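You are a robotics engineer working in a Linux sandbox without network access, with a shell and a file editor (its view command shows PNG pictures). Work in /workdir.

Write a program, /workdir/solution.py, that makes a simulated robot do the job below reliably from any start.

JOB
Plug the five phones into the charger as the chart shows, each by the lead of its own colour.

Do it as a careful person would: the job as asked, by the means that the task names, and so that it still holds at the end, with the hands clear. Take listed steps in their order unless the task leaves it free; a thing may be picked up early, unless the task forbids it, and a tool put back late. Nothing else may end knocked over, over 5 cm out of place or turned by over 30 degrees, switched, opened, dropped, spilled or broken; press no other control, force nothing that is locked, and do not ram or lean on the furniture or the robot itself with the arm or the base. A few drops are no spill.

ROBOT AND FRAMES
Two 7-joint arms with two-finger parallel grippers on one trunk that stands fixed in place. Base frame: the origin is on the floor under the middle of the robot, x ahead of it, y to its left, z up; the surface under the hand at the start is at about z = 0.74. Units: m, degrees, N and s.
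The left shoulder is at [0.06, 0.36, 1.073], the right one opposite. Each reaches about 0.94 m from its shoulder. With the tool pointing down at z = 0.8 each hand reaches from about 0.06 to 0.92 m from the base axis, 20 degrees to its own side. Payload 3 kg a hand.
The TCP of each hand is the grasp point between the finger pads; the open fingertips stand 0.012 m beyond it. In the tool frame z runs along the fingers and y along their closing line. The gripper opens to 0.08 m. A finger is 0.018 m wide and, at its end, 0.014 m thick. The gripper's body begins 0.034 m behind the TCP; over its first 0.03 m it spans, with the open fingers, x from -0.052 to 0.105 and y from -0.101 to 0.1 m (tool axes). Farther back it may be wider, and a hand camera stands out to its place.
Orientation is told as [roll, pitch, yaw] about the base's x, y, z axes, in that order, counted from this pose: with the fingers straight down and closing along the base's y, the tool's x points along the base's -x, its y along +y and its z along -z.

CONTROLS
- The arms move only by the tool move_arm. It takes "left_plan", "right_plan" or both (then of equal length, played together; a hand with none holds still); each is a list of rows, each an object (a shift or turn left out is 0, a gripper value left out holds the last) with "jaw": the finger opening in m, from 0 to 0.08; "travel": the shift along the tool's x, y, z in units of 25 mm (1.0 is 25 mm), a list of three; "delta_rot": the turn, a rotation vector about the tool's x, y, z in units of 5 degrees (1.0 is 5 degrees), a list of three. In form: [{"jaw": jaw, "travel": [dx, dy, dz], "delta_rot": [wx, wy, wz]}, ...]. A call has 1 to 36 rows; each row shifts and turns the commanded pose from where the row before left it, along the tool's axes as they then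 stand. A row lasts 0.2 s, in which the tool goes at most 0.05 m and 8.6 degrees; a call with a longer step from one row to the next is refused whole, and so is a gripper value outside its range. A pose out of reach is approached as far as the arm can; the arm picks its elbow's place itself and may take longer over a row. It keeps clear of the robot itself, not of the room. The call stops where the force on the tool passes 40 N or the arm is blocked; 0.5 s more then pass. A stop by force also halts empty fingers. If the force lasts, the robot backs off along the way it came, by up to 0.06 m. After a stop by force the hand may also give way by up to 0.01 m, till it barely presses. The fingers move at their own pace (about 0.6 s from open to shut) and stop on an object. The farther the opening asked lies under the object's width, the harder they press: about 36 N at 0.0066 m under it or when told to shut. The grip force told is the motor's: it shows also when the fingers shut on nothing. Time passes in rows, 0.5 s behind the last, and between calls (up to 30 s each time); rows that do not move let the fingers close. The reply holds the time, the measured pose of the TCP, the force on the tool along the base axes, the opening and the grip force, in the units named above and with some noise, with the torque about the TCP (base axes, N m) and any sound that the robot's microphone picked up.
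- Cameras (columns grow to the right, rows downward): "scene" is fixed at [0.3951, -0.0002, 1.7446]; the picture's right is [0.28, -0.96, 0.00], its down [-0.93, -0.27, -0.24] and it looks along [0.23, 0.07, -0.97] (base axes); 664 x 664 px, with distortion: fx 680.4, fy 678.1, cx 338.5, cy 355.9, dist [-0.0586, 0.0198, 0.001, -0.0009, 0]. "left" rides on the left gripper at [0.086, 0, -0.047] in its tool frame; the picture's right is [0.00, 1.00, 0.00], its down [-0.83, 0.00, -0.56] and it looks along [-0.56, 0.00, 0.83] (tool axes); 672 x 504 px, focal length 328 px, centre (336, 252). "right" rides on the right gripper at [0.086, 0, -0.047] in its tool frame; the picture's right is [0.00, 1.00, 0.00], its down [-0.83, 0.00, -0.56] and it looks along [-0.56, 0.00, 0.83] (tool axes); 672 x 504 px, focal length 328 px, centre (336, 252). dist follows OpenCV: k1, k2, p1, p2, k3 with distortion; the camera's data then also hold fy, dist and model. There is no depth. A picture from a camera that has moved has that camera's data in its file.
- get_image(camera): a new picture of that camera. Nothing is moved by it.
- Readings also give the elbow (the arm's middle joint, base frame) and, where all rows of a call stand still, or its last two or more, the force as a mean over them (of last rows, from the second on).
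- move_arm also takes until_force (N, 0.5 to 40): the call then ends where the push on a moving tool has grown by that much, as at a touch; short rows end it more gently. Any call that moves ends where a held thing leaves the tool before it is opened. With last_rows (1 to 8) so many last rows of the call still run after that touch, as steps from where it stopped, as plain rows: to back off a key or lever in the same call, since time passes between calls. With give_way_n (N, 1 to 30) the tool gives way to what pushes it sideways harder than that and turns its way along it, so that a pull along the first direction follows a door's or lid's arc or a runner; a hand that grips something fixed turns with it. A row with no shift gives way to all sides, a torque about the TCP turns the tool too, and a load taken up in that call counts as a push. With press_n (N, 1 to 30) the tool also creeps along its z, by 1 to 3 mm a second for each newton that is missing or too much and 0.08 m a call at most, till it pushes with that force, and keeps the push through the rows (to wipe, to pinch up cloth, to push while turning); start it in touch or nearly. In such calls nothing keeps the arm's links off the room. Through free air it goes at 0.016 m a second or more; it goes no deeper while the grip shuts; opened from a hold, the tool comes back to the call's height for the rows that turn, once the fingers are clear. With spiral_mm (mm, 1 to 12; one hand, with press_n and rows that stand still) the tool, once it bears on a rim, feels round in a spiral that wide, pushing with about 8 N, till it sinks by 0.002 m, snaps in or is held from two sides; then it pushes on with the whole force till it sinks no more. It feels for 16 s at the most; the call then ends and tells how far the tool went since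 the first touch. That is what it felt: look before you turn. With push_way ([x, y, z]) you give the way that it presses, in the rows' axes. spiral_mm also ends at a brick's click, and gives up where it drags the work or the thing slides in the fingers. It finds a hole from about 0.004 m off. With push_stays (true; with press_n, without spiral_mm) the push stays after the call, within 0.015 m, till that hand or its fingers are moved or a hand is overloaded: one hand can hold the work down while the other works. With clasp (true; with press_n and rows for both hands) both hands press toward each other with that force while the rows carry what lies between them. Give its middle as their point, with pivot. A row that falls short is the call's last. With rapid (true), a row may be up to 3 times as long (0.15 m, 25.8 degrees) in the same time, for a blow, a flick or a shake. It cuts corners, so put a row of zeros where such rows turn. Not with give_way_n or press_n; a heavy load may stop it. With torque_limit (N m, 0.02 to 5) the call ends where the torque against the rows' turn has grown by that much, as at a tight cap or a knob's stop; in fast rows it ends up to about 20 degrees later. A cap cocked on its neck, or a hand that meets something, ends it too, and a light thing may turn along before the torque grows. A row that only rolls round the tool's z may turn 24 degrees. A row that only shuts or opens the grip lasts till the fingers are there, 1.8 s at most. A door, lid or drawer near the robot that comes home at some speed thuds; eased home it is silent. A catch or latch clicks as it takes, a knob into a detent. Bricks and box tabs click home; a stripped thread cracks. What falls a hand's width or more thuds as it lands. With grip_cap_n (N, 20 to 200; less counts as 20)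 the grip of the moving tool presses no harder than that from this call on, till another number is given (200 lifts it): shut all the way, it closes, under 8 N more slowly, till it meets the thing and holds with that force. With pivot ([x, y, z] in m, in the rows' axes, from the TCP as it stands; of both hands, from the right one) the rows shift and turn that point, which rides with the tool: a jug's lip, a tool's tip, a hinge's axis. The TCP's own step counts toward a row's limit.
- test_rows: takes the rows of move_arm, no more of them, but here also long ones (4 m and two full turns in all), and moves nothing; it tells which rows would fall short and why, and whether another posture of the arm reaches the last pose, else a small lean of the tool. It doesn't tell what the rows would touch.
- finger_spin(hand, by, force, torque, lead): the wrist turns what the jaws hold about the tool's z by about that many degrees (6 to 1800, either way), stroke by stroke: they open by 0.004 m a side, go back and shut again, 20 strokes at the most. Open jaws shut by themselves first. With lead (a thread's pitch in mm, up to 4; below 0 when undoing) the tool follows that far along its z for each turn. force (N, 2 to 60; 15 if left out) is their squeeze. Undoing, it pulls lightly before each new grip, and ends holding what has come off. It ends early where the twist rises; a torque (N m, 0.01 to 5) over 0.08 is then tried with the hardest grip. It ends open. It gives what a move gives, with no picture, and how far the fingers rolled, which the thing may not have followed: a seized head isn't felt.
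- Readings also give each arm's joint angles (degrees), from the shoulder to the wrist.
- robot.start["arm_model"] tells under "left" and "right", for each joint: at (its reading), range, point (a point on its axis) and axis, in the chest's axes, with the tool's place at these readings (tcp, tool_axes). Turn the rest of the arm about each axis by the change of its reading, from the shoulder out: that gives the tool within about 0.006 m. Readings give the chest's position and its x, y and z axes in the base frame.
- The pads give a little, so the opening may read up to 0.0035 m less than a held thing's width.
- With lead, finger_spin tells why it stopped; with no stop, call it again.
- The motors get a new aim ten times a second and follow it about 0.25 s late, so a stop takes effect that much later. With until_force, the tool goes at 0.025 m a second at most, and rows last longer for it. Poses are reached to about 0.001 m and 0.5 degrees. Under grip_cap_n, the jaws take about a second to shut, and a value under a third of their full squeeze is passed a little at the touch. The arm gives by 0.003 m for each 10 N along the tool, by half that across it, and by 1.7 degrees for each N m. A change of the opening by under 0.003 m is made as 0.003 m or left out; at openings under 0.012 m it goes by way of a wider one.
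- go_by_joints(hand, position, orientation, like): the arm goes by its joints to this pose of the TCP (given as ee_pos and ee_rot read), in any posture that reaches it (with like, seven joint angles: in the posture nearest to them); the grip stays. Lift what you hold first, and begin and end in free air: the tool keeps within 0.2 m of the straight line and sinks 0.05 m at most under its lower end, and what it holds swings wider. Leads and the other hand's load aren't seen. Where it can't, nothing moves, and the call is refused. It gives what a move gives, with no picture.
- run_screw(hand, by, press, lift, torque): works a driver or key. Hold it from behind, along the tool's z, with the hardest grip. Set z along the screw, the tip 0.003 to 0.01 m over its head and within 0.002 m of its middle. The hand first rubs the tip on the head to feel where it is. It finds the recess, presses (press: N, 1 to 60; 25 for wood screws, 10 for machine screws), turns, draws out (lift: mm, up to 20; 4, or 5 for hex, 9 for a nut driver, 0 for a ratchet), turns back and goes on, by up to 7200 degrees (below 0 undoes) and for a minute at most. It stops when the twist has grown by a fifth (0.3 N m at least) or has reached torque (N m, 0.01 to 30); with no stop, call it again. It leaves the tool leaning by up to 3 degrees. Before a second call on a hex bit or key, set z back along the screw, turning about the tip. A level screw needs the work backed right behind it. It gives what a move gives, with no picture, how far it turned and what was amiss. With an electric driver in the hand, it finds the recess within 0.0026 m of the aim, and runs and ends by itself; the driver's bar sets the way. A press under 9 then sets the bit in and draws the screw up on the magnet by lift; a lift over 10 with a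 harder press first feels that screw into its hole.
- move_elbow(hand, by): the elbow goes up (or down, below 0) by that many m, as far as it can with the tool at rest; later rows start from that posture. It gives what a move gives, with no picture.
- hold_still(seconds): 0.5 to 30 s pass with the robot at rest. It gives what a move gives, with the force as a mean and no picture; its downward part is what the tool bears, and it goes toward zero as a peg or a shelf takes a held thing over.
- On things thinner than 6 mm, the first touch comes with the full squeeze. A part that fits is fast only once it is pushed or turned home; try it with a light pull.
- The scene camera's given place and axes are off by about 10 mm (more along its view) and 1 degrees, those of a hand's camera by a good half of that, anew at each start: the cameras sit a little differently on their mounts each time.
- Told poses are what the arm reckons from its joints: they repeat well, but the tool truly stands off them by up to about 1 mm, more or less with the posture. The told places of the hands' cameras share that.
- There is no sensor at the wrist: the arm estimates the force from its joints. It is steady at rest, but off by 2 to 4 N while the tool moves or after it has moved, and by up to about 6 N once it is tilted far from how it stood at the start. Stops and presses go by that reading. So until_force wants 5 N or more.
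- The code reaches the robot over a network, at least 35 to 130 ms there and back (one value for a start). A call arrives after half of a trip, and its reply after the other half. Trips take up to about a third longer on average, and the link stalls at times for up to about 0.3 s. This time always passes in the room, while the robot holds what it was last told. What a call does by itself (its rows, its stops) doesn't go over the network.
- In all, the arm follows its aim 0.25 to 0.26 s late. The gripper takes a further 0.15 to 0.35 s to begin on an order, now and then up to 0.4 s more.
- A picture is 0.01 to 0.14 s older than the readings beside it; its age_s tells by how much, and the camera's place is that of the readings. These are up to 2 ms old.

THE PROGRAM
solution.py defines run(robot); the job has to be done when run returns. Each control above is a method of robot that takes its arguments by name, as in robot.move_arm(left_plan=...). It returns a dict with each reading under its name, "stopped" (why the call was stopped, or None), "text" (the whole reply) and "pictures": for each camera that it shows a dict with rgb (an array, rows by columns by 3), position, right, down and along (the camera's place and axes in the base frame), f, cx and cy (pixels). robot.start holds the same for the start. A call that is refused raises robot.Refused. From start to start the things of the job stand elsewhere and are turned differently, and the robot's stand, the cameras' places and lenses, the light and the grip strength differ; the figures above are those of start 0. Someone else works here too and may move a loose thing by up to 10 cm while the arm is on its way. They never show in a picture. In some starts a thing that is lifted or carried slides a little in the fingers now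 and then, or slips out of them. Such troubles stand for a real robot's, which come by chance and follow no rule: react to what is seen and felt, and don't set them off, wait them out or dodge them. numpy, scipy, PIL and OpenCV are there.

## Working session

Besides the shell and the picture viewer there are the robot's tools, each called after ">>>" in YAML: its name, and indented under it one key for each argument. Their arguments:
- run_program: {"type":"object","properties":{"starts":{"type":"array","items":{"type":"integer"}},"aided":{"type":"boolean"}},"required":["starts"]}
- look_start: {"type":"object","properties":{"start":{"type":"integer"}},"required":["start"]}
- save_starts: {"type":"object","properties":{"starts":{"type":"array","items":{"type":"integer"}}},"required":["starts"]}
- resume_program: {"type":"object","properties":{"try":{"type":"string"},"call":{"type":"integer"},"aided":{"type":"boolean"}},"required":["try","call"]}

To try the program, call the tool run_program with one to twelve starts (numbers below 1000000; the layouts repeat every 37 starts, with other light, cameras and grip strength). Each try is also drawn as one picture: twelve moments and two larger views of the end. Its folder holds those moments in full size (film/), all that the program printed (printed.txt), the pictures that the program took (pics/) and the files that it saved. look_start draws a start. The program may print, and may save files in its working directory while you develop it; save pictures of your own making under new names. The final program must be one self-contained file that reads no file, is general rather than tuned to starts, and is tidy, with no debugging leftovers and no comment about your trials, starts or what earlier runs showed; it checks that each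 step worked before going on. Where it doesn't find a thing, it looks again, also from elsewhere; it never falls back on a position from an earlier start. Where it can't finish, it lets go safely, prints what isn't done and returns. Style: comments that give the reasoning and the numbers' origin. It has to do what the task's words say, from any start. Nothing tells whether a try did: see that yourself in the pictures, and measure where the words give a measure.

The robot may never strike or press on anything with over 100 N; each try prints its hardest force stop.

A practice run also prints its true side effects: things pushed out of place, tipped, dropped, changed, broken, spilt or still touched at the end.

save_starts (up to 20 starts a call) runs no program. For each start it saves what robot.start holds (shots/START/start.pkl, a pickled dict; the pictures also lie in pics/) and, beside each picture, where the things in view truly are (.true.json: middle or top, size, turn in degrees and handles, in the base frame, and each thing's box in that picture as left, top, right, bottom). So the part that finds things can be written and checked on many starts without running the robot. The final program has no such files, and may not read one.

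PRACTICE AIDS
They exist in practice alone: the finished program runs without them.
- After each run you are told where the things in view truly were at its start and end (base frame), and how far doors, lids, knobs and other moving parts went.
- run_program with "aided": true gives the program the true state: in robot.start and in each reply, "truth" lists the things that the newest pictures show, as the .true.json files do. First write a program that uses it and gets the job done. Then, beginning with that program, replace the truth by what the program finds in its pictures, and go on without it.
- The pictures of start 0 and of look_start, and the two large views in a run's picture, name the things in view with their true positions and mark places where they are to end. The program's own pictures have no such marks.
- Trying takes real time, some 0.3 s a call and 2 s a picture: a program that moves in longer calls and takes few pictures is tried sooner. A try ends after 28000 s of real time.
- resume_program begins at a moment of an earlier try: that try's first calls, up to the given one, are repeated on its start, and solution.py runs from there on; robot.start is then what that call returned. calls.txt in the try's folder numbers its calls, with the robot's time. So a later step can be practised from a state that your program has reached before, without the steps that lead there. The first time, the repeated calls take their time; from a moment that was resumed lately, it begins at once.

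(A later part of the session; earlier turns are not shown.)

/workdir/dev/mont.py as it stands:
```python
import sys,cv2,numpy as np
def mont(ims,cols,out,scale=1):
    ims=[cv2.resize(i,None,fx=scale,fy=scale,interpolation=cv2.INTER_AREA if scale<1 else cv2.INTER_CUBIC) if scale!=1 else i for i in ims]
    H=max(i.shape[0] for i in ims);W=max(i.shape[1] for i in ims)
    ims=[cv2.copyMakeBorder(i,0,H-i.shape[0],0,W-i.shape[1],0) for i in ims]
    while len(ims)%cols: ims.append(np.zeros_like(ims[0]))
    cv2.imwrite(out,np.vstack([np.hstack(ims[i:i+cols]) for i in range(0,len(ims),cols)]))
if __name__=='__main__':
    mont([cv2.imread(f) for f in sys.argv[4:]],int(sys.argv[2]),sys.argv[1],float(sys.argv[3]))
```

>>> run_program:
  starts: [81,48,49,50,51,52,53,56]
  aided: true

```text
start 81: the program ran to its end; ended at 729 s after 391 calls; force stops 0; side effects: none; picture: runs/036_start81/film.png
truly, at the start (base frame, m): red charging lead middle [0.549, 0.193, 0.742]; red small plug middle [0.683, 0.174, 0.744], turned -112.0 degrees; red large plug middle [0.66, 0.115, 0.744], turned -112.0 degrees; yellow charging lead middle [0.484, 0.044, 0.742]; yellow small plug middle [0.62, 0.041, 0.744], turned -105.0 degrees; yellow large plug middle [0.604, -0.021, 0.744], turned -105.0 degrees; green charging lead middle [0.533, -0.203, 0.743]; green small plug middle [0.63, -0.102, 0.744], turned -58.0 degrees; green large plug middle [0.656, -0.159, 0.744], turned -58.0 degrees; blue charging lead middle [0.545, -0.28, 0.743]; blue small plug middle [0.678, -0.27, 0.744], turned -77.0 degrees; blue large plug middle [0.662, -0.208, 0.744], turned -70.0 degrees; white charging lead middle [0.542, -0.409, 0.742]; white small plug middle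 [0.673, -0.373, 0.744], turned -61.0 degrees; white large plug middle [0.642, -0.317, 0.744], turned -61.0 degrees; boxed battery middle [0.649, 0.36, 0.748], turned -90.0 degrees
truly, at the end (base frame, m): red charging lead middle [0.611, 0.031, 0.756]; red small plug middle [0.726, 0.157, 0.774], turned -90.0 degrees; red large plug middle [0.727, -0.096, 0.774], turned -90.0 degrees; yellow charging lead middle [0.607, -0.041, 0.756]; yellow small plug middle [0.726, 0.073, 0.774], turned -90.0 degrees; yellow large plug middle [0.727, -0.156, 0.774], turned -90.0 degrees; green charging lead middle [0.617, -0.119, 0.756]; green small plug middle [0.726, -0.011, 0.774], turned -90.0 degrees; green large plug middle [0.726, -0.126, 0.774], turned -90.0 degrees; blue charging lead middle [0.598, -0.247, 0.755]; blue small plug middle [0.726, -0.301, 0.774], turned -90.0 degrees; blue large plug middle [0.726, -0.216, 0.774], turned -90.0 degrees; white charging lead middle [0.603, -0.286, 0.755]; white small plug middle [0.726, -0.385, 0.774], turned -90.0 degrees; white large plug middle [0.726, -0.186, 0.774], turned -90.0 degrees; boxed battery middle [0.649, 0.36, 0.748], turned -90.0 degrees
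truly, parts that move: brown box right side turns from 90 (shut) to 0 (open) degrees: 0 at the start, 0 to 0 on the way, 0 at the end
All five phones are plugged in as the chart shows.
MB 312 moves 13 {2: 2, 4: 3}

start 48: the program ran to its end; ended at 648 s after 372 calls; force stops 0; side effects: none; picture: runs/036_start48/film.png
truly, at the start (base frame, m): red charging lead middle [0.477, 0.213, 0.743]; red small plug middle [0.612, 0.211, 0.744], turned -105.0 degrees; red large plug middle [0.596, 0.149, 0.745], turned -105.0 degrees; yellow charging lead middle [0.585, 0.146, 0.742]; yellow small plug middle [0.721, 0.143, 0.744], turned -105.0 degrees; yellow large plug middle [0.705, 0.081, 0.744], turned -105.0 degrees; green charging lead middle [0.544, -0.011, 0.742]; green small plug middle [0.677, 0.01, 0.744], turned -95.0 degrees; green large plug middle [0.672, -0.054, 0.744], turned -95.0 degrees; blue charging lead middle [0.595, -0.147, 0.742]; blue small plug middle [0.683, -0.25, 0.744], turned -126.0 degrees; blue large plug middle [0.721, -0.198, 0.744], turned -126.0 degrees; white charging lead middle [0.543, -0.39, 0.742]; white small plug middle [0.675, -0.358, 0.744], turned -63.0 degrees; white large plug middle [0.646, -0.301, 0.744], turned -63.0 degrees; boxed battery middle [0.649, 0.41, 0.748], turned -90.0 degrees
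truly, at the end (base frame, m): red charging lead middle [0.611, 0.081, 0.757]; red small plug middle [0.726, 0.207, 0.774], turned -90.0 degrees; red large plug middle [0.726, -0.045, 0.774], turned -90.0 degrees; yellow charging lead middle [0.607, 0.009, 0.757]; yellow small plug middle [0.726, 0.123, 0.774], turned -90.0 degrees; yellow large plug middle [0.727, -0.106, 0.774], turned -90.0 degrees; green charging lead middle [0.598, -0.017, 0.755]; green small plug middle [0.726, 0.039, 0.774], turned -90.0 degrees; green large plug middle [0.727, -0.076, 0.774], turned -90.0 degrees; blue charging lead middle [0.598, -0.222, 0.756]; blue small plug middle [0.726, -0.251, 0.774], turned -90.0 degrees; blue large plug middle [0.727, -0.166, 0.774], turned -90.0 degrees; white charging lead middle [0.603, -0.234, 0.757]; white small plug middle [0.726, -0.335, 0.774], turned -90.0 degrees; white large plug middle [0.727, -0.136, 0.774], turned -90.0 degrees; boxed battery middle [0.649, 0.41, 0.748], turned -90.0 degrees
truly, parts that move: brown box right side turns from 90 (shut) to 0 (open) degrees: 0 at the start, 0 to 0 on the way, 0 at the end
All five phones are plugged in as the chart shows.
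MB 312 moves 12 {4: 3}

start 49: the program ran to its end; ended at 701 s after 382 calls; force stops 0; side effects: none; picture: runs/036_start49/film.png
truly, at the start (base frame, m): red charging lead middle [0.485, 0.252, 0.742]; red small plug middle [0.594, 0.333, 0.744], turned -67.0 degrees; red large plug middle [0.619, 0.274, 0.744], turned -67.0 degrees; yellow charging lead middle [0.482, 0.1, 0.742]; yellow small plug middle [0.601, 0.164, 0.744], turned -76.0 degrees; yellow large plug middle [0.617, 0.102, 0.744], turned -76.0 degrees; green charging lead middle [0.527, -0.005, 0.742]; green small plug middle [0.651, 0.048, 0.744], turned -80.0 degrees; green large plug middle [0.662, -0.015, 0.744], turned -80.0 degrees; blue charging lead middle [0.501, -0.118, 0.742]; blue small plug middle [0.637, -0.123, 0.744], turned -78.0 degrees; blue large plug middle [0.623, -0.06, 0.744], turned -78.0 degrees; white charging lead middle [0.418, -0.153, 0.741]; white small plug middle [0.555, -0.166, 0.744], turned -82.0 degrees; white large plug middle [0.543, -0.103, 0.744], turned -80.0 degrees; phone screen middle [0.619, -0.518, 0.751], turned -90.0 degrees
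truly, at the end (base frame, m): red charging lead middle [0.61, 0.181, 0.757]; red small plug middle [0.726, 0.307, 0.774], turned -90.0 degrees; red large plug middle [0.726, 0.054, 0.774], turned -90.0 degrees; yellow charging lead middle [0.607, 0.109, 0.758]; yellow small plug middle [0.726, 0.223, 0.774], turned -90.0 degrees; yellow large plug middle [0.727, -0.006, 0.774], turned -90.0 degrees; green charging lead middle [0.598, 0.085, 0.756]; green small plug middle [0.726, 0.139, 0.774], turned -90.0 degrees; green large plug middle [0.726, 0.024, 0.775], turned -90.0 degrees; blue charging lead middle [0.596, -0.107, 0.757]; blue small plug middle [0.726, -0.151, 0.774], turned -90.0 degrees; blue large plug middle [0.726, -0.066, 0.773], turned -90.0 degrees; white charging lead middle [0.603, -0.137, 0.755]; white small plug middle [0.726, -0.235, 0.774], turned -90.0 degrees; white large plug middle [0.727, -0.036, 0.774], turned -90.0 degrees; phone body middle [0.527, -0.518, 0.748], turned -90.0 degrees
All five phones are plugged in as the chart shows.
MB 312 moves 12 {2: 2, 3: 2}

start 50: the program ran to its end; ended at 741 s after 411 calls; force stops 0; side effects: none; picture: runs/036_start50/film.png
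truly, at the start (base frame, m): red charging lead middle [0.589, 0.154, 0.742]; red small plug middle [0.722, 0.18, 0.744], turned -92.0 degrees; red large plug middle [0.72, 0.116, 0.744], turned -92.0 degrees; yellow charging lead middle [0.472, -0.078, 0.742]; yellow small plug middle [0.563, 0.022, 0.744], turned -56.0 degrees; yellow large plug middle [0.6, -0.031, 0.744], turned -56.0 degrees; green charging lead middle [0.523, -0.173, 0.743]; green small plug middle [0.626, -0.086, 0.744], turned -61.0 degrees; green large plug middle [0.654, -0.143, 0.744], turned -67.0 degrees; blue charging lead middle [0.517, -0.249, 0.743]; blue small plug middle [0.645, -0.295, 0.744], turned -97.0 degrees; blue large plug middle [0.651, -0.232, 0.744], turned -94.0 degrees; white charging lead middle [0.595, -0.334, 0.742]; white small plug middle [0.693, -0.325, 0.744], turned -109.0 degrees; white large plug middle [0.714, -0.265, 0.744], turned -109.0 degrees; boxed battery middle [0.649, 0.36, 0.748], turned -90.0 degrees
truly, at the end (base frame, m): red charging lead middle [0.61, 0.031, 0.757]; red small plug middle [0.726, 0.157, 0.774], turned -90.0 degrees; red large plug middle [0.726, -0.095, 0.774], turned -90.0 degrees; yellow charging lead middle [0.607, -0.041, 0.756]; yellow small plug middle [0.726, 0.073, 0.774], turned -90.0 degrees; yellow large plug middle [0.727, -0.156, 0.774], turned -90.0 degrees; green charging lead middle [0.613, -0.114, 0.756]; green small plug middle [0.726, -0.011, 0.774], turned -90.0 degrees; green large plug middle [0.726, -0.126, 0.774], turned -90.0 degrees; blue charging lead middle [0.604, -0.239, 0.753]; blue small plug middle [0.726, -0.301, 0.774], turned -90.0 degrees; blue large plug middle [0.727, -0.216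, 0.774], turned -90.0 degrees; white charging lead middle [0.621, -0.32, 0.757]; white small plug middle [0.726, -0.385, 0.774], turned -90.0 degrees; white large plug middle [0.726, -0.186, 0.774], turned -90.0 degrees; brown box right front ear middle [0.513, 0.482, 0.741], turned to -0.0 degrees (shut 90.0, open 0.0)
truly, parts that move: brown box right front ear turns from 90 (shut) to 0 (open) degrees: -0 at the start, -0 to -0 on the way, -0 at the end
All five phones are plugged in as the chart shows.
MB 312 moves 14 {0: 2, 2: 2, 3: 2, 4: 2}

start 51: the program ran to its end; ended at 739 s after 407 calls; force stops 0; side effects: none; picture: runs/036_start51/film.png
truly, at the start (base frame, m): red charging lead middle [0.544, 0.231, 0.743]; red small plug middle [0.657, 0.304, 0.744], turned -71.0 degrees; red large plug middle [0.679, 0.248, 0.745], turned -75.0 degrees; yellow charging lead middle [0.594, 0.201, 0.744]; yellow small plug middle [0.717, 0.145, 0.744], turned -128.0 degrees; yellow large plug middle [0.678, 0.094, 0.744], turned -128.0 degrees; green charging lead middle [0.543, 0.014, 0.742]; green small plug middle [0.675, -0.011, 0.744], turned -114.0 degrees; green large plug middle [0.649, -0.07, 0.744], turned -114.0 degrees; blue charging lead middle [0.592, -0.184, 0.742]; blue small plug middle [0.717, -0.246, 0.744], turned -90.0 degrees; blue large plug middle [0.717, -0.182, 0.744], turned -90.0 degrees; white charging lead middle [0.515, -0.312, 0.742]; white small plug middle [0.65, -0.297, 0.744], turned -70.0 degrees; white large plug middle [0.628, -0.237, 0.744], turned -70.0 degrees; boxed battery middle [0.649, 0.46, 0.748], turned -90.0 degrees
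truly, at the end (base frame, m): red charging lead middle [0.61, 0.131, 0.758]; red small plug middle [0.726, 0.257, 0.773], turned -90.0 degrees; red large plug middle [0.726, 0.004, 0.775], turned -91.0 degrees; yellow charging lead middle [0.607, 0.06, 0.756]; yellow small plug middle [0.726, 0.173, 0.773], turned -90.0 degrees; yellow large plug middle [0.726, -0.056, 0.774], turned -90.0 degrees; green charging lead middle [0.598, 0.033, 0.755]; green small plug middle [0.726, 0.089, 0.774], turned -90.0 degrees; green large plug middle [0.727, -0.026, 0.774], turned -90.0 degrees; blue charging lead middle [0.601, -0.134, 0.757]; blue small plug middle [0.726, -0.201, 0.774], turned -90.0 degrees; blue large plug middle [0.727, -0.115, 0.774], turned -90.0 degrees; white charging lead middle [0.603, -0.187, 0.755]; white small plug middle [0.726, -0.285, 0.774], turned -90.0 degrees; white large plug middle [0.726, -0.086, 0.774], turned -90.0 degrees; phone body middle [0.527, -0.568, 0.748], turned -90.0 degrees
truly, parts that move: brown box right front ear turns from 90 (shut) to 0 (open) degrees: -0 at the start, -0 to -0 on the way, -0 at the end
All five phones are plugged in as the chart shows.
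MB 312 moves 14 {0: 2, 2: 2, 3: 2, 4: 2}

start 52: the program ran to its end; ended at 670 s after 364 calls; force stops 0; side effects: none; picture: runs/036_start52/film.png
truly, at the start (base frame, m): red charging lead middle [0.594, 0.111, 0.744]; red small plug middle [0.692, 0.203, 0.744], turned -63.0 degrees; red large plug middle [0.726, 0.148, 0.745], turned -62.0 degrees; yellow charging lead middle [0.616, 0.086, 0.743]; yellow small plug middle [0.751, 0.108, 0.744], turned -96.0 degrees; yellow large plug middle [0.745, 0.04, 0.744], turned -92.0 degrees; green charging lead middle [0.631, -0.122, 0.742]; green small plug middle [0.75, -0.058, 0.744], turned -75.0 degrees; green large plug middle [0.766, -0.12, 0.744], turned -75.0 degrees; blue charging lead middle [0.56, -0.266, 0.742]; blue small plug middle [0.691, -0.234, 0.744], turned -63.0 degrees; blue large plug middle [0.662, -0.177, 0.744], turned -63.0 degrees; white charging lead middle [0.514, -0.416, 0.742]; white small plug middle [0.649, -0.403, 0.744], turned -71.0 degrees; white large plug middle [0.628, -0.343, 0.744], turned -71.0 degrees; boxed battery middle [0.699, 0.36, 0.748], turned -90.0 degrees
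truly, at the end (base frame, m): red charging lead middle [0.661, 0.031, 0.757]; red small plug middle [0.776, 0.157, 0.774], turned -90.0 degrees; red large plug middle [0.776, -0.096, 0.774], turned -90.0 degrees; yellow charging lead middle [0.657, -0.041, 0.758]; yellow small plug middle [0.776, 0.073, 0.774], turned -90.0 degrees; yellow large plug middle [0.776, -0.156, 0.774], turned -90.0 degrees; green charging lead middle [0.648, -0.067, 0.756]; green small plug middle [0.776, -0.011, 0.774], turned -90.0 degrees; green large plug middle [0.776, -0.126, 0.775], turned -90.0 degrees; blue charging lead middle [0.647, -0.264, 0.755]; blue small plug middle [0.776, -0.301, 0.774], turned -90.0 degrees; blue large plug middle [0.776, -0.216, 0.774], turned -90.0 degrees; white charging lead middle [0.653, -0.286, 0.758]; white small plug middle [0.776, -0.385, 0.774], turned -90.0 degrees; white large plug middle [0.776, -0.186, 0.774], turned -90.0 degrees; brown box right front ear middle [0.563, 0.482, 0.741], turned to -0.0 degrees (shut 90.0, open 0.0)
truly, parts that move: brown box right front ear turns from 90 (shut) to 0 (open) degrees: -0 at the start, -0 to -0 on the way, -0 at the end; brown box right side turns from 90 (shut) to 0 (open) degrees: 0 at the start, 0 to 0 on the way, 0 at the end; brown box front wall turns from 90 (shut) to 0 (open) degrees: -0 at the start, -0 to -0 on the way, -0 at the end
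All five phones are plugged in as the chart shows.
MB 312 moves 11 {0: 2}

start 53: the program ran to its end; ended at 772 s after 413 calls; force stops 0; side effects: none; picture: runs/036_start53/film.png
truly, at the start (base frame, m): red charging lead middle [0.425, 0.194, 0.742]; red small plug middle [0.561, 0.185, 0.744], turned -107.0 degrees; red large plug middle [0.542, 0.124, 0.744], turned -107.0 degrees; yellow charging lead middle [0.39, 0.023, 0.742]; yellow small plug middle [0.522, -0.006, 0.744], turned -117.0 degrees; yellow large plug middle [0.494, -0.064, 0.744], turned -115.0 degrees; green charging lead middle [0.535, 0.005, 0.742]; green small plug middle [0.668, -0.025, 0.744], turned -116.0 degrees; green large plug middle [0.638, -0.082, 0.744], turned -117.0 degrees; blue charging lead middle [0.497, -0.155, 0.742]; blue small plug middle [0.624, -0.205, 0.744], turned -98.0 degrees; blue large plug middle [0.632, -0.141, 0.744], turned -98.0 degrees; white charging lead middle [0.461, -0.231, 0.742]; white small plug middle [0.573, -0.309, 0.744], turned -111.0 degrees; white large plug middle [0.596, -0.249, 0.744], turned -111.0 degrees; phone screen middle [0.569, -0.618, 0.751], turned -90.0 degrees
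truly, at the end (base frame, m): red charging lead middle [0.56, 0.081, 0.758]; red small plug middle [0.676, 0.207, 0.774], turned -90.0 degrees; red large plug middle [0.676, -0.045, 0.774], turned -90.0 degrees; yellow charging lead middle [0.557, 0.011, 0.755]; yellow small plug middle [0.676, 0.123, 0.774], turned -90.0 degrees; yellow large plug middle [0.676, -0.105, 0.774], turned -90.0 degrees; green charging lead middle [0.547, -0.017, 0.755]; green small plug middle [0.676, 0.039, 0.774], turned -90.0 degrees; green large plug middle [0.676, -0.075, 0.773], turned -91.0 degrees; blue charging lead middle [0.547, -0.204, 0.755]; blue small plug middle [0.676, -0.251, 0.774], turned -90.0 degrees; blue large plug middle [0.676, -0.166, 0.773], turned -90.0 degrees; white charging lead middle [0.553, -0.237, 0.757]; white small plug middle [0.676, -0.335, 0.774], turned -90.0 degrees; white large plug middle [0.677, -0.136, 0.774], turned -90.0 degrees; brown box right front ear middle [0.463, 0.532, 0.741], turned to -0.0 degrees (shut 90.0, open 0.0)
truly, parts that move: brown box right front ear turns from 90 (shut) to 0 (open) degrees: -0 at the start, -0 to -0 on the way, -0 at the end
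All five phones are plugged in as the chart shows.
MB 312 moves 14 {1: 2, 2: 2, 3: 3}

start 56: the program ran to its end; ended at 764 s after 428 calls; force stops 0; side effects: none; picture: runs/036_start56/film.png
truly, at the start (base frame, m): red charging lead middle [0.459, 0.328, 0.742]; red small plug middle [0.588, 0.286, 0.744], turned -121.0 degrees; red large plug middle [0.555, 0.231, 0.744], turned -121.0 degrees; yellow charging lead middle [0.489, 0.216, 0.742]; yellow small plug middle [0.626, 0.19, 0.744], turned -123.0 degrees; yellow large plug middle [0.591, 0.136, 0.744], turned -123.0 degrees; green charging lead middle [0.518, 0.014, 0.742]; green small plug middle [0.64, 0.071, 0.744], turned -79.0 degrees; green large plug middle [0.653, 0.008, 0.744], turned -79.0 degrees; blue charging lead middle [0.491, -0.142, 0.743]; blue small plug middle [0.615, -0.088, 0.744], turned -53.0 degrees; blue large plug middle [0.576, -0.038, 0.744], turned -54.0 degrees; white charging lead middle [0.421, -0.19, 0.743]; white small plug middle [0.548, -0.24, 0.744], turned -98.0 degrees; white large plug middle [0.555, -0.18, 0.745], turned -97.0 degrees; boxed battery middle [0.599, 0.51, 0.748], turned -90.0 degrees
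truly, at the end (base frame, m): red charging lead middle [0.56, 0.181, 0.759]; red small plug middle [0.676, 0.307, 0.774], turned -90.0 degrees; red large plug middle [0.676, 0.054, 0.775], turned -91.0 degrees; yellow charging lead middle [0.558, 0.1, 0.757]; yellow small plug middle [0.676, 0.223, 0.774], turned -90.0 degrees; yellow large plug middle [0.676, -0.006, 0.774], turned -90.0 degrees; green charging lead middle [0.548, 0.078, 0.755]; green small plug middle [0.676, 0.139, 0.774], turned -90.0 degrees; green large plug middle [0.676, 0.024, 0.774], turned -90.0 degrees; blue charging lead middle [0.546, -0.106, 0.76]; blue small plug middle [0.676, -0.151, 0.774], turned -90.0 degrees; blue large plug middle [0.676, -0.066, 0.774], turned -90.0 degrees; white charging lead middle [0.553, -0.136, 0.755]; white small plug middle [0.676, -0.235, 0.774], turned -90.0 degrees; white large plug middle [0.677, -0.036, 0.774], turned -90.0 degrees; phone body middle [0.477, -0.518, 0.748], turned -90.0 degrees
The small blue plug has come out again.
All five phones are plugged in as the chart shows.
MB 312 moves 15 {0: 2, 2: 2, 3: 2, 8: 3}
```

```bash
cd /workdir; python3 dev/lg.py -q runs/036_start{81,56,50,53} | cut -c1-1500; python3 dev/mont.py v/a.png 3 0.6 runs/036_start56/map0[4-9].png runs/036_start56/map1[0-5].png
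```

```text
036_start81: rS | yS | wS | #3 yL -135,136,-19 R WAIT MOVE p-10 ->-168,179,-8 | gS | #5 bL -76,-48,-6 R WAIT MOVE p-10 t10 c0.3 ->-95,32,25 | bS | #7 bL -99,30,33 R WAIT MOVE p-10 ->-103,79,25 | gL | wL | bL | #11 yL -152,152,-43 R [spread 0.0202] D p-10 high OK14 | rL | #13 9:0 8:0 4:5 3:5 2:6 1:5 0:6 7:1 6:1 5:-0 | #14
036_start56: rS | wS | bS | #3 rL -132,239,-30 L WAIT MOVE p-10 high c0.2 ->-128,270,-19 | yS | gL | #6 yL -96,144,-32 L WAIT MOVE p-10 ->-118,190,-18 | gS | yL | rL | #10 wL -69,-156,17 R WAIT nearl0.75 MOVE p-10 high c0.5 ->-178,-24,25 [not plugged blue small] | #11 bS -65,-105,-76 R cord MOVEcord@-73,-69 p-25 c0.9 gap2.4 ->-140,-35,-40 | bS | #13 wL -164,-123,-1 R D p-10 high c0.6 no5 (0,0,2)OK9 | bL | #15 9:-0 8:-0 4:6 3:6 2:6 1:6 0:6 7:0 6:0 5:-0 | #16
036_start50: rS | wS | #2 wL -24,-109,-16 R WAIT MOVE p-10 t10 c0.1 ->-113,-41,25 | bS | gL | #5 yL -138,123,33 R WAIT MOVE p-10 ->-123,169,25 | gS | yL | #8 rL -17,272,0 L WAIT cord MOVEcord@-44,272 p-18 c0.5 gap2.2 ->-118,260,0 | yS | rL | #11 bL -87,-77,-28 R WAIT MOVE p-10 c0.2 ->-135,1,14 | wL | bL | #14 9:0 8:-0 4:6 3:5 2:6 1:5 0:5 7:-0 6:0 5:1 | #15
036_start53: rS | wS | yS | gS | #4 gL -50,26,-27 R WAIT MOVE p-10 ->-103,41,-25 | bL | #6 wL -89,-142,-10 R WAIT MOVE p-10 ->-138,-188,-25 | #7 wL -102,-162,8 R WAIT MOVE p-10 ->-138,-189,4 | bS | #9 yL -190,44,-56 R WAIT MOVE p-10 ->-183,1,-25 | gL | wL | #12 yL -176,-2,-64 R [spread 0.021] D p-10 high OK11 | #13 rL -145,230,-22 R D p-10 high no4 (0,0,2)OK13 | #14 9:-0 8:0 4:6 3:6 2:5 1:5 0:5 7:-0 6:1 5:1 | #15
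```

View /workdir/v/a.png

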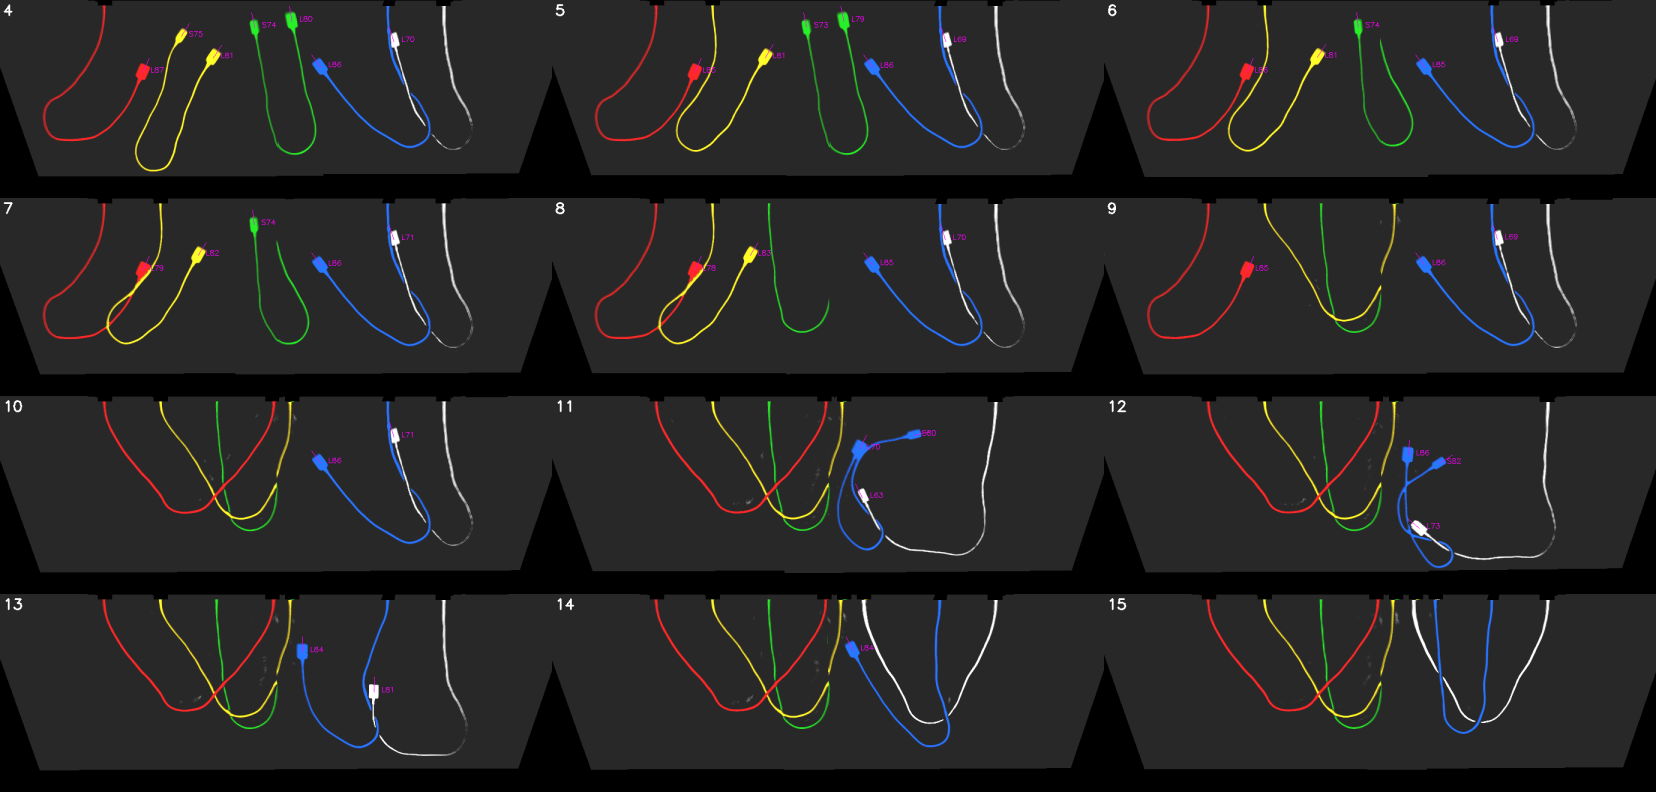

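>>> run_program:
  starts: [61,62,63,68,84,79,97,94]
  aided: true

```text
start 61: the program ran to its end; ended at 760 s after 407 calls; force stops 0; side effects: none; picture: runs/037_start61/film.png
truly, at the start (base frame, m): red charging lead middle [0.602, 0.197, 0.742]; red small plug middle [0.73, 0.243, 0.744], turned -84.0 degrees; red large plug middle [0.737, 0.179, 0.744], turned -84.0 degrees; yellow charging lead middle [0.516, 0.083, 0.742]; yellow small plug middle [0.645, 0.042, 0.744], turned -121.0 degrees; yellow large plug middle [0.612, -0.013, 0.744], turned -121.0 degrees; green charging lead middle [0.588, -0.013, 0.745]; green small plug middle [0.707, 0.047, 0.744], turned -77.0 degrees; green large plug middle [0.721, -0.016, 0.744], turned -77.0 degrees; blue charging lead middle [0.563, -0.11, 0.744]; blue small plug middle [0.672, -0.185, 0.744], turned -113.0 degrees; blue large plug middle [0.697, -0.127, 0.744], turned -113.0 degrees; white charging lead middle [0.462, -0.214, 0.739]; white small plug middle [0.597, -0.202, 0.744], turned -71.0 degrees; white large plug middle [0.577, -0.141, 0.744], turned -71.0 degrees; boxed battery middle [0.699, 0.46, 0.748], turned -90.0 degrees
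truly, at the end (base frame, m): red charging lead middle [0.66, 0.13, 0.758]; red small plug middle [0.776, 0.257, 0.774], turned -90.0 degrees; red large plug middle [0.776, 0.004, 0.774], turned -90.0 degrees; yellow charging lead middle [0.657, 0.062, 0.757]; yellow small plug middle [0.776, 0.173, 0.774], turned -90.0 degrees; yellow large plug middle [0.777, -0.056, 0.774], turned -90.0 degrees; green charging lead middle [0.65, 0.028, 0.756]; green small plug middle [0.776, 0.089, 0.774], turned -90.0 degrees; green large plug middle [0.776, -0.025, 0.774], turned -90.0 degrees; blue charging lead middle [0.649, -0.172, 0.756]; blue small plug middle [0.776, -0.201, 0.774], turned -90.0 degrees; blue large plug middle [0.777, -0.115, 0.774], turned -90.0 degrees; white charging lead middle [0.653, -0.187, 0.759]; white small plug middle [0.776, -0.285, 0.774], turned -90.0 degrees; white large plug middle [0.777, -0.086, 0.774], turned -90.0 degrees; phone body middle [0.577, -0.568, 0.748], turned -90.0 degrees
truly, parts that move: brown box right front ear turns from 90 (shut) to 0 (open) degrees: -0 at the start, -0 to -0 on the way, -0 at the end; brown box right side turns from 90 (shut) to 0 (open) degrees: 0 at the start, 0 to 0 on the way, 0 at the end
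All five phones are plugged in as the chart shows.
MB 312 moves 14 {0: 2, 2: 2, 6: 2, 7: 2}

start 62: the program ran to its end; ended at 779 s after 424 calls; force stops 0; side effects: none; picture: runs/037_start62/film.png
truly, at the start (base frame, m): red charging lead middle [0.533, 0.186, 0.742]; red small plug middle [0.649, 0.256, 0.744], turned -72.0 degrees; red large plug middle [0.668, 0.196, 0.744], turned -72.0 degrees; yellow charging lead middle [0.538, 0.003, 0.742]; yellow small plug middle [0.649, 0.097, 0.744], turned -58.0 degrees; yellow large plug middle [0.661, 0.03, 0.744], turned -61.0 degrees; green charging lead middle [0.479, -0.099, 0.742]; green small plug middle [0.606, -0.07, 0.744], turned -91.0 degrees; green large plug middle [0.616, -0.129, 0.744], turned -91.0 degrees; blue charging lead middle [0.553, -0.141, 0.743]; blue small plug middle [0.681, -0.186, 0.744], turned -96.0 degrees; blue large plug middle [0.687, -0.123, 0.744], turned -96.0 degrees; white charging lead middle [0.527, -0.271, 0.742]; white small plug middle [0.637, -0.35, 0.744], turned -112.0 degrees; white large plug middle [0.661, -0.291, 0.744], turned -112.0 degrees; phone body middle [0.527, -0.618, 0.748], turned -90.0 degrees
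truly, at the end (base frame, m): red charging lead middle [0.61, 0.081, 0.757]; red small plug middle [0.726, 0.207, 0.774], turned -90.0 degrees; red large plug middle [0.727, -0.046, 0.774], turned -90.0 degrees; yellow charging lead middle [0.607, 0.008, 0.757]; yellow small plug middle [0.726, 0.123, 0.774], turned -90.0 degrees; yellow large plug middle [0.726, -0.105, 0.774], turned -90.0 degrees; green charging lead middle [0.599, -0.005, 0.754]; green small plug middle [0.726, 0.039, 0.774], turned -90.0 degrees; green large plug middle [0.727, -0.076, 0.774], turned -90.0 degrees; blue charging lead middle [0.596, -0.204, 0.756]; blue small plug middle [0.726, -0.251, 0.774], turned -90.0 degrees; blue large plug middle [0.727, -0.166, 0.774], turned -90.0 degrees; white charging lead middle [0.603, -0.235, 0.756]; white small plug middle [0.726, -0.335, 0.774], turned -90.0 degrees; white large plug middle [0.727, -0.136, 0.774], turned -90.0 degrees; brown box right front ear middle [0.513, 0.532, 0.741], turned to -0.0 degrees (shut 90.0, open 0.0)
truly, parts that move: brown box right front ear turns from 90 (shut) to 0 (open) degrees: -0 at the start, -0 to -0 on the way, -0 at the end
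The small white plug has slipped in the fingers, or out of them.
All five phones are plugged in as the chart shows.
MB 312 moves 15 {0: 2, 1: 3, 2: 2, 9: 2}

start 63: the program ran to its end; ended at 710 s after 396 calls; force stops 0; side effects: none; picture: runs/037_start63/film.png
truly, at the start (base frame, m): red charging lead middle [0.414, 0.189, 0.742]; red small plug middle [0.546, 0.221, 0.744], turned -90.0 degrees; red large plug middle [0.546, 0.157, 0.744], turned -90.0 degrees; yellow charging lead middle [0.408, 0.005, 0.743]; yellow small plug middle [0.515, 0.09, 0.744], turned -65.0 degrees; yellow large plug middle [0.538, 0.039, 0.745], turned -61.0 degrees; green charging lead middle [0.504, 0.072, 0.745]; green small plug middle [0.638, 0.065, 0.744], turned -111.0 degrees; green large plug middle [0.615, 0.005, 0.744], turned -112.0 degrees; blue charging lead middle [0.5, -0.035, 0.743]; blue small plug middle [0.585, -0.136, 0.744], turned -119.0 degrees; blue large plug middle [0.638, -0.072, 0.744], turned -120.0 degrees; white charging lead middle [0.52, -0.116, 0.743]; white small plug middle [0.638, -0.184, 0.744], turned -107.0 degrees; white large plug middle [0.655, -0.122, 0.744], turned -109.0 degrees; boxed battery middle [0.599, 0.51, 0.748], turned -90.0 degrees
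truly, at the end (base frame, m): red charging lead middle [0.56, 0.181, 0.759]; red small plug middle [0.676, 0.307, 0.774], turned -90.0 degrees; red large plug middle [0.676, 0.054, 0.775], turned -91.0 degrees; yellow charging lead middle [0.557, 0.101, 0.758]; yellow small plug middle [0.676, 0.223, 0.774], turned -90.0 degrees; yellow large plug middle [0.677, -0.006, 0.774], turned -90.0 degrees; green charging lead middle [0.553, 0.09, 0.756]; green small plug middle [0.676, 0.139, 0.774], turned -90.0 degrees; green large plug middle [0.676, 0.024, 0.775], turned -91.0 degrees; blue charging lead middle [0.568, -0.055, 0.759]; blue small plug middle [0.676, -0.151, 0.774], turned -90.0 degrees; blue large plug middle [0.677, -0.066, 0.774], turned -90.0 degrees; white charging lead middle [0.553, -0.136, 0.756]; white small plug middle [0.676, -0.235, 0.774], turned -90.0 degrees; white large plug middle [0.676, -0.036, 0.774], turned -90.0 degrees; phone body middle [0.477, -0.518, 0.748], turned -90.0 degrees
truly, parts that move: brown box right front ear turns from 90 (shut) to 0 (open) degrees: -0 at the start, -0 to -0 on the way, -0 at the end; brown box right side turns from 90 (shut) to 0 (open) degrees: 0 at the start, 0 to 0 on the way, 0 at the end
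All five phones are plugged in as the chart shows.
MB 312 moves 13 {0: 2, 3: 3}

start 68: the program ran to its end; ended at 770 s after 422 calls; force stops 0; side effects: none; picture: runs/037_start68/film.png
truly, at the start (base frame, m): red charging lead middle [0.614, 0.278, 0.742]; red small plug middle [0.75, 0.27, 0.744], turned -107.0 degrees; red large plug middle [0.731, 0.209, 0.744], turned -107.0 degrees; yellow charging lead middle [0.565, 0.083, 0.742]; yellow small plug middle [0.695, 0.122, 0.744], turned -87.0 degrees; yellow large plug middle [0.698, 0.058, 0.744], turned -87.0 degrees; green charging lead middle [0.611, -0.023, 0.742]; green small plug middle [0.737, -0.004, 0.744], turned -85.0 degrees; green large plug middle [0.743, -0.068, 0.744], turned -85.0 degrees; blue charging lead middle [0.539, -0.117, 0.742]; blue small plug middle [0.673, -0.133, 0.744], turned -83.0 degrees; blue large plug middle [0.666, -0.07, 0.744], turned -83.0 degrees; white charging lead middle [0.595, -0.28, 0.742]; white small plug middle [0.731, -0.28, 0.744], turned -76.0 degrees; white large plug middle [0.716, -0.218, 0.744], turned -76.0 degrees; boxed battery middle [0.699, 0.46, 0.748], turned -90.0 degrees
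truly, at the end (base frame, m): red charging lead middle [0.661, 0.131, 0.757]; red small plug middle [0.776, 0.257, 0.774], turned -90.0 degrees; red large plug middle [0.777, 0.004, 0.774], turned -90.0 degrees; yellow charging lead middle [0.657, 0.062, 0.756]; yellow small plug middle [0.776, 0.173, 0.774], turned -90.0 degrees; yellow large plug middle [0.777, -0.055, 0.774], turned -90.0 degrees; green charging lead middle [0.65, 0.048, 0.754]; green small plug middle [0.776, 0.089, 0.774], turned -90.0 degrees; green large plug middle [0.775, -0.026, 0.773], turned -90.0 degrees; blue charging lead middle [0.647, -0.162, 0.755]; blue small plug middle [0.776, -0.201, 0.774], turned -90.0 degrees; blue large plug middle [0.777, -0.116, 0.774], turned -90.0 degrees; white charging lead middle [0.653, -0.187, 0.758]; white small plug middle [0.776, -0.285, 0.774], turned -90.0 degrees; white large plug middle [0.777, -0.085, 0.774], turned -90.0 degrees; phone body middle [0.577, -0.568, 0.748], turned -90.0 degrees
truly, parts that move: brown box right front ear turns from 90 (shut) to 0 (open) degrees: -0 at the start, -0 to -0 on the way, -0 at the end
All five phones are plugged in as the chart shows.
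MB 312 moves 14 {0: 2, 2: 3, 3: 2}

start 84: the program ran to its end; ended at 1011 s after 546 calls; force stops 1, the hardest at 40 N; side effects: none; picture: runs/037_start84/film.png
truly, at the start (base frame, m): red charging lead middle [0.526, 0.146, 0.742]; red small plug middle [0.649, 0.204, 0.744], turned -78.0 degrees; red large plug middle [0.662, 0.141, 0.744], turned -78.0 degrees; yellow charging lead middle [0.446, -0.045, 0.742]; yellow small plug middle [0.581, -0.037, 0.744], turned -100.0 degrees; yellow large plug middle [0.57, -0.1, 0.744], turned -100.0 degrees; green charging lead middle [0.491, -0.146, 0.742]; green small plug middle [0.628, -0.107, 0.744], turned -83.0 degrees; green large plug middle [0.617, -0.166, 0.744], turned -88.0 degrees; blue charging lead middle [0.558, -0.193, 0.745]; blue small plug middle [0.626, -0.089, 0.75], turned -26.0 degrees; blue large plug middle [0.693, -0.186, 0.744], turned -88.0 degrees; white charging lead middle [0.585, -0.292, 0.743]; white small plug middle [0.678, -0.391, 0.744], turned -123.0 degrees; white large plug middle [0.713, -0.337, 0.744], turned -121.0 degrees; boxed battery middle [0.649, 0.36, 0.748], turned -90.0 degrees
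truly, at the end (base frame, m): red charging lead middle [0.611, 0.031, 0.756]; red small plug middle [0.726, 0.157, 0.774], turned -90.0 degrees; red large plug middle [0.727, -0.095, 0.774], turned -90.0 degrees; yellow charging lead middle [0.607, -0.039, 0.757]; yellow small plug middle [0.726, 0.073, 0.774], turned -90.0 degrees; yellow large plug middle [0.727, -0.156, 0.774], turned -90.0 degrees; green charging lead middle [0.598, -0.07, 0.755]; green small plug middle [0.726, -0.011, 0.774], turned -90.0 degrees; green large plug middle [0.726, -0.126, 0.774], turned -90.0 degrees; blue charging lead middle [0.601, -0.261, 0.757]; blue small plug middle [0.726, -0.301, 0.774], turned -90.0 degrees; blue large plug middle [0.727, -0.216, 0.774], turned -90.0 degrees; white charging lead middle [0.612, -0.307, 0.76]; white small plug middle [0.726, -0.385, 0.774], turned -90.0 degrees; white large plug middle [0.727, -0.186, 0.774], turned -90.0 degrees; brown box right side middle [0.593, 0.482, 0.741], turned to 0.0 degrees (shut 90.0, open 0.0)
truly, parts that move: brown box right front ear turns from 90 (shut) to 0 (open) degrees: -0 at the start, -0 to -0 on the way, -0 at the end; brown box right side turns from 90 (shut) to 0 (open) degrees: 0 at the start, 0 to 0 on the way, 0 at the end
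The small blue plug has come out again.
The large blue plug has come out again.
All five phones are plugged in as the chart shows.
MB 312 moves 22 {2: 2, 3: 3, 4: 3, 8: 8}

start 79: the program ran to its end; ended at 757 s after 416 calls; force stops 0; side effects: none; picture: runs/037_start79/film.png
truly, at the start (base frame, m): red charging lead middle [0.486, 0.059, 0.741]; red small plug middle [0.608, 0.117, 0.744], turned -78.0 degrees; red large plug middle [0.622, 0.055, 0.744], turned -78.0 degrees; yellow charging lead middle [0.625, 0.019, 0.743]; yellow small plug middle [0.739, 0.087, 0.744], turned -71.0 degrees; yellow large plug middle [0.76, 0.027, 0.744], turned -71.0 degrees; green charging lead middle [0.604, -0.107, 0.743]; green small plug middle [0.715, -0.028, 0.744], turned -68.0 degrees; green large plug middle [0.737, -0.089, 0.744], turned -68.0 degrees; blue charging lead middle [0.615, -0.186, 0.743]; blue small plug middle [0.751, -0.205, 0.744], turned -85.0 degrees; blue large plug middle [0.741, -0.143, 0.744], turned -81.0 degrees; white charging lead middle [0.496, -0.224, 0.742]; white small plug middle [0.628, -0.249, 0.744], turned -87.0 degrees; white large plug middle [0.628, -0.185, 0.745], turned -86.0 degrees; boxed battery middle [0.699, 0.41, 0.748], turned -90.0 degrees
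truly, at the end (base frame, m): red charging lead middle [0.661, 0.081, 0.757]; red small plug middle [0.776, 0.207, 0.774], turned -90.0 degrees; red large plug middle [0.777, -0.046, 0.774], turned -90.0 degrees; yellow charging lead middle [0.657, 0.008, 0.756]; yellow small plug middle [0.776, 0.123, 0.774], turned -90.0 degrees; yellow large plug middle [0.776, -0.106, 0.774], turned -90.0 degrees; green charging lead middle [0.669, -0.071, 0.765]; green small plug middle [0.776, 0.039, 0.774], turned -90.0 degrees; green large plug middle [0.776, -0.076, 0.774], turned -90.0 degrees; blue charging lead middle [0.649, -0.189, 0.755]; blue small plug middle [0.776, -0.251, 0.774], turned -90.0 degrees; blue large plug middle [0.776, -0.166, 0.774], turned -90.0 degrees; white charging lead middle [0.653, -0.237, 0.757]; white small plug middle [0.776, -0.335, 0.774], turned -90.0 degrees; white large plug middle [0.777, -0.136, 0.774], turned -90.0 degrees; brown box right side middle [0.643, 0.532, 0.741], turned to 0.0 degrees (shut 90.0, open 0.0)
truly, parts that move: brown box right front ear turns from 90 (shut) to 0 (open) degrees: -0 at the start, -0 to -0 on the way, -0 at the end; brown box right side turns from 90 (shut) to 0 (open) degrees: 0 at the start, 0 to 0 on the way, 0 at the end
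All five phones are plugged in as the chart shows.
MB 312 moves 14 {2: 3, 3: 2, 4: 2}

start 97: the program ran to its end; ended at 888 s after 483 calls; force stops 0; side effects: none; picture: runs/037_start97/film.png
truly, at the start (base frame, m): red charging lead middle [0.44, 0.186, 0.742]; red small plug middle [0.573, 0.161, 0.744], turned -114.0 degrees; red large plug middle [0.547, 0.102, 0.744], turned -114.0 degrees; yellow charging lead middle [0.402, -0.032, 0.742]; yellow small plug middle [0.529, 0.017, 0.744], turned -83.0 degrees; yellow large plug middle [0.537, -0.047, 0.744], turned -83.0 degrees; green charging lead middle [0.53, -0.121, 0.743]; green small plug middle [0.619, -0.019, 0.744], turned -55.0 degrees; green large plug middle [0.657, -0.071, 0.744], turned -55.0 degrees; blue charging lead middle [0.5, -0.174, 0.743]; blue small plug middle [0.635, -0.181, 0.744], turned -79.0 degrees; blue large plug middle [0.623, -0.118, 0.745], turned -79.0 degrees; white charging lead middle [0.491, -0.422, 0.742]; white small plug middle [0.625, -0.403, 0.744], turned -68.0 degrees; white large plug middle [0.602, -0.344, 0.744], turned -68.0 degrees; boxed battery middle [0.599, 0.36, 0.748], turned -90.0 degrees
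truly, at the end (base frame, m): red charging lead middle [0.561, 0.031, 0.758]; red small plug middle [0.676, 0.157, 0.774], turned -90.0 degrees; red large plug middle [0.677, -0.096, 0.774], turned -90.0 degrees; yellow charging lead middle [0.557, -0.042, 0.755]; yellow small plug middle [0.676, 0.073, 0.774], turned -90.0 degrees; yellow large plug middle [0.676, -0.156, 0.773], turned -90.0 degrees; green charging lead middle [0.549, -0.057, 0.754]; green small plug middle [0.676, -0.011, 0.774], turned -90.0 degrees; green large plug middle [0.676, -0.126, 0.774], turned -90.0 degrees; blue charging lead middle [0.555, -0.249, 0.755]; blue small plug middle [0.676, -0.301, 0.774], turned -90.0 degrees; blue large plug middle [0.677, -0.216, 0.774], turned -90.0 degrees; white charging lead middle [0.554, -0.285, 0.755]; white small plug middle [0.676, -0.385, 0.774], turned -90.0 degrees; white large plug middle [0.677, -0.186, 0.774], turned -90.0 degrees; brown box right front ear middle [0.463, 0.482, 0.741], turned to -0.0 degrees (shut 90.0, open 0.0)
truly, parts that move: brown box right front ear turns from 90 (shut) to 0 (open) degrees: -0 at the start, -0 to -0 on the way, -0 at the end
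The small yellow plug has slipped in the fingers, or out of them.
All five phones are plugged in as the chart shows.
MB 312 moves 18 {1: 3, 2: 2, 4: 5, 6: 2}

start 94: the program ran to its end; ended at 832 s after 461 calls; force stops 0; side effects: none; picture: runs/037_start94/film.png
truly, at the start (base frame, m): red charging lead middle [0.446, 0.198, 0.743]; red small plug middle [0.55, 0.28, 0.744], turned -56.0 degrees; red large plug middle [0.571, 0.245, 0.745], turned -60.0 degrees; yellow charging lead middle [0.494, 0.155, 0.743]; yellow small plug middle [0.625, 0.175, 0.744], turned -99.0 degrees; yellow large plug middle [0.626, 0.114, 0.745], turned -89.0 degrees; green charging lead middle [0.547, 0.082, 0.743]; green small plug middle [0.679, 0.069, 0.744], turned -106.0 degrees; green large plug middle [0.662, 0.008, 0.744], turned -107.0 degrees; blue charging lead middle [0.52, -0.177, 0.743]; blue small plug middle [0.644, -0.13, 0.744], turned -62.0 degrees; blue large plug middle [0.614, -0.075, 0.744], turned -59.0 degrees; white charging lead middle [0.585, -0.183, 0.743]; white small plug middle [0.712, -0.227, 0.744], turned -95.0 degrees; white large plug middle [0.72, -0.163, 0.744], turned -97.0 degrees; boxed battery middle [0.649, 0.51, 0.748], turned -90.0 degrees
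truly, at the end (base frame, m): red charging lead middle [0.611, 0.181, 0.758]; red small plug middle [0.726, 0.307, 0.774], turned -90.0 degrees; red large plug middle [0.727, 0.054, 0.774], turned -90.0 degrees; yellow charging lead middle [0.608, 0.108, 0.756]; yellow small plug middle [0.726, 0.223, 0.774], turned -90.0 degrees; yellow large plug middle [0.727, -0.006, 0.774], turned -90.0 degrees; green charging lead middle [0.598, 0.082, 0.755]; green small plug middle [0.726, 0.139, 0.774], turned -90.0 degrees; green large plug middle [0.726, 0.024, 0.774], turned -90.0 degrees; blue charging lead middle [0.609, -0.082, 0.757]; blue small plug middle [0.726, -0.151, 0.774], turned -90.0 degrees; blue large plug middle [0.727, -0.066, 0.774], turned -90.0 degrees; white charging lead middle [0.604, -0.137, 0.757]; white small plug middle [0.726, -0.235, 0.774], turned -90.0 degrees; white large plug middle [0.727, -0.036, 0.774], turned -90.0 degrees; phone body middle [0.527, -0.518, 0.748], turned -90.0 degrees
All five phones are plugged in as the chart shows.
MB 312 moves 16 {0: 2, 2: 3, 3: 3, 8: 2}
```

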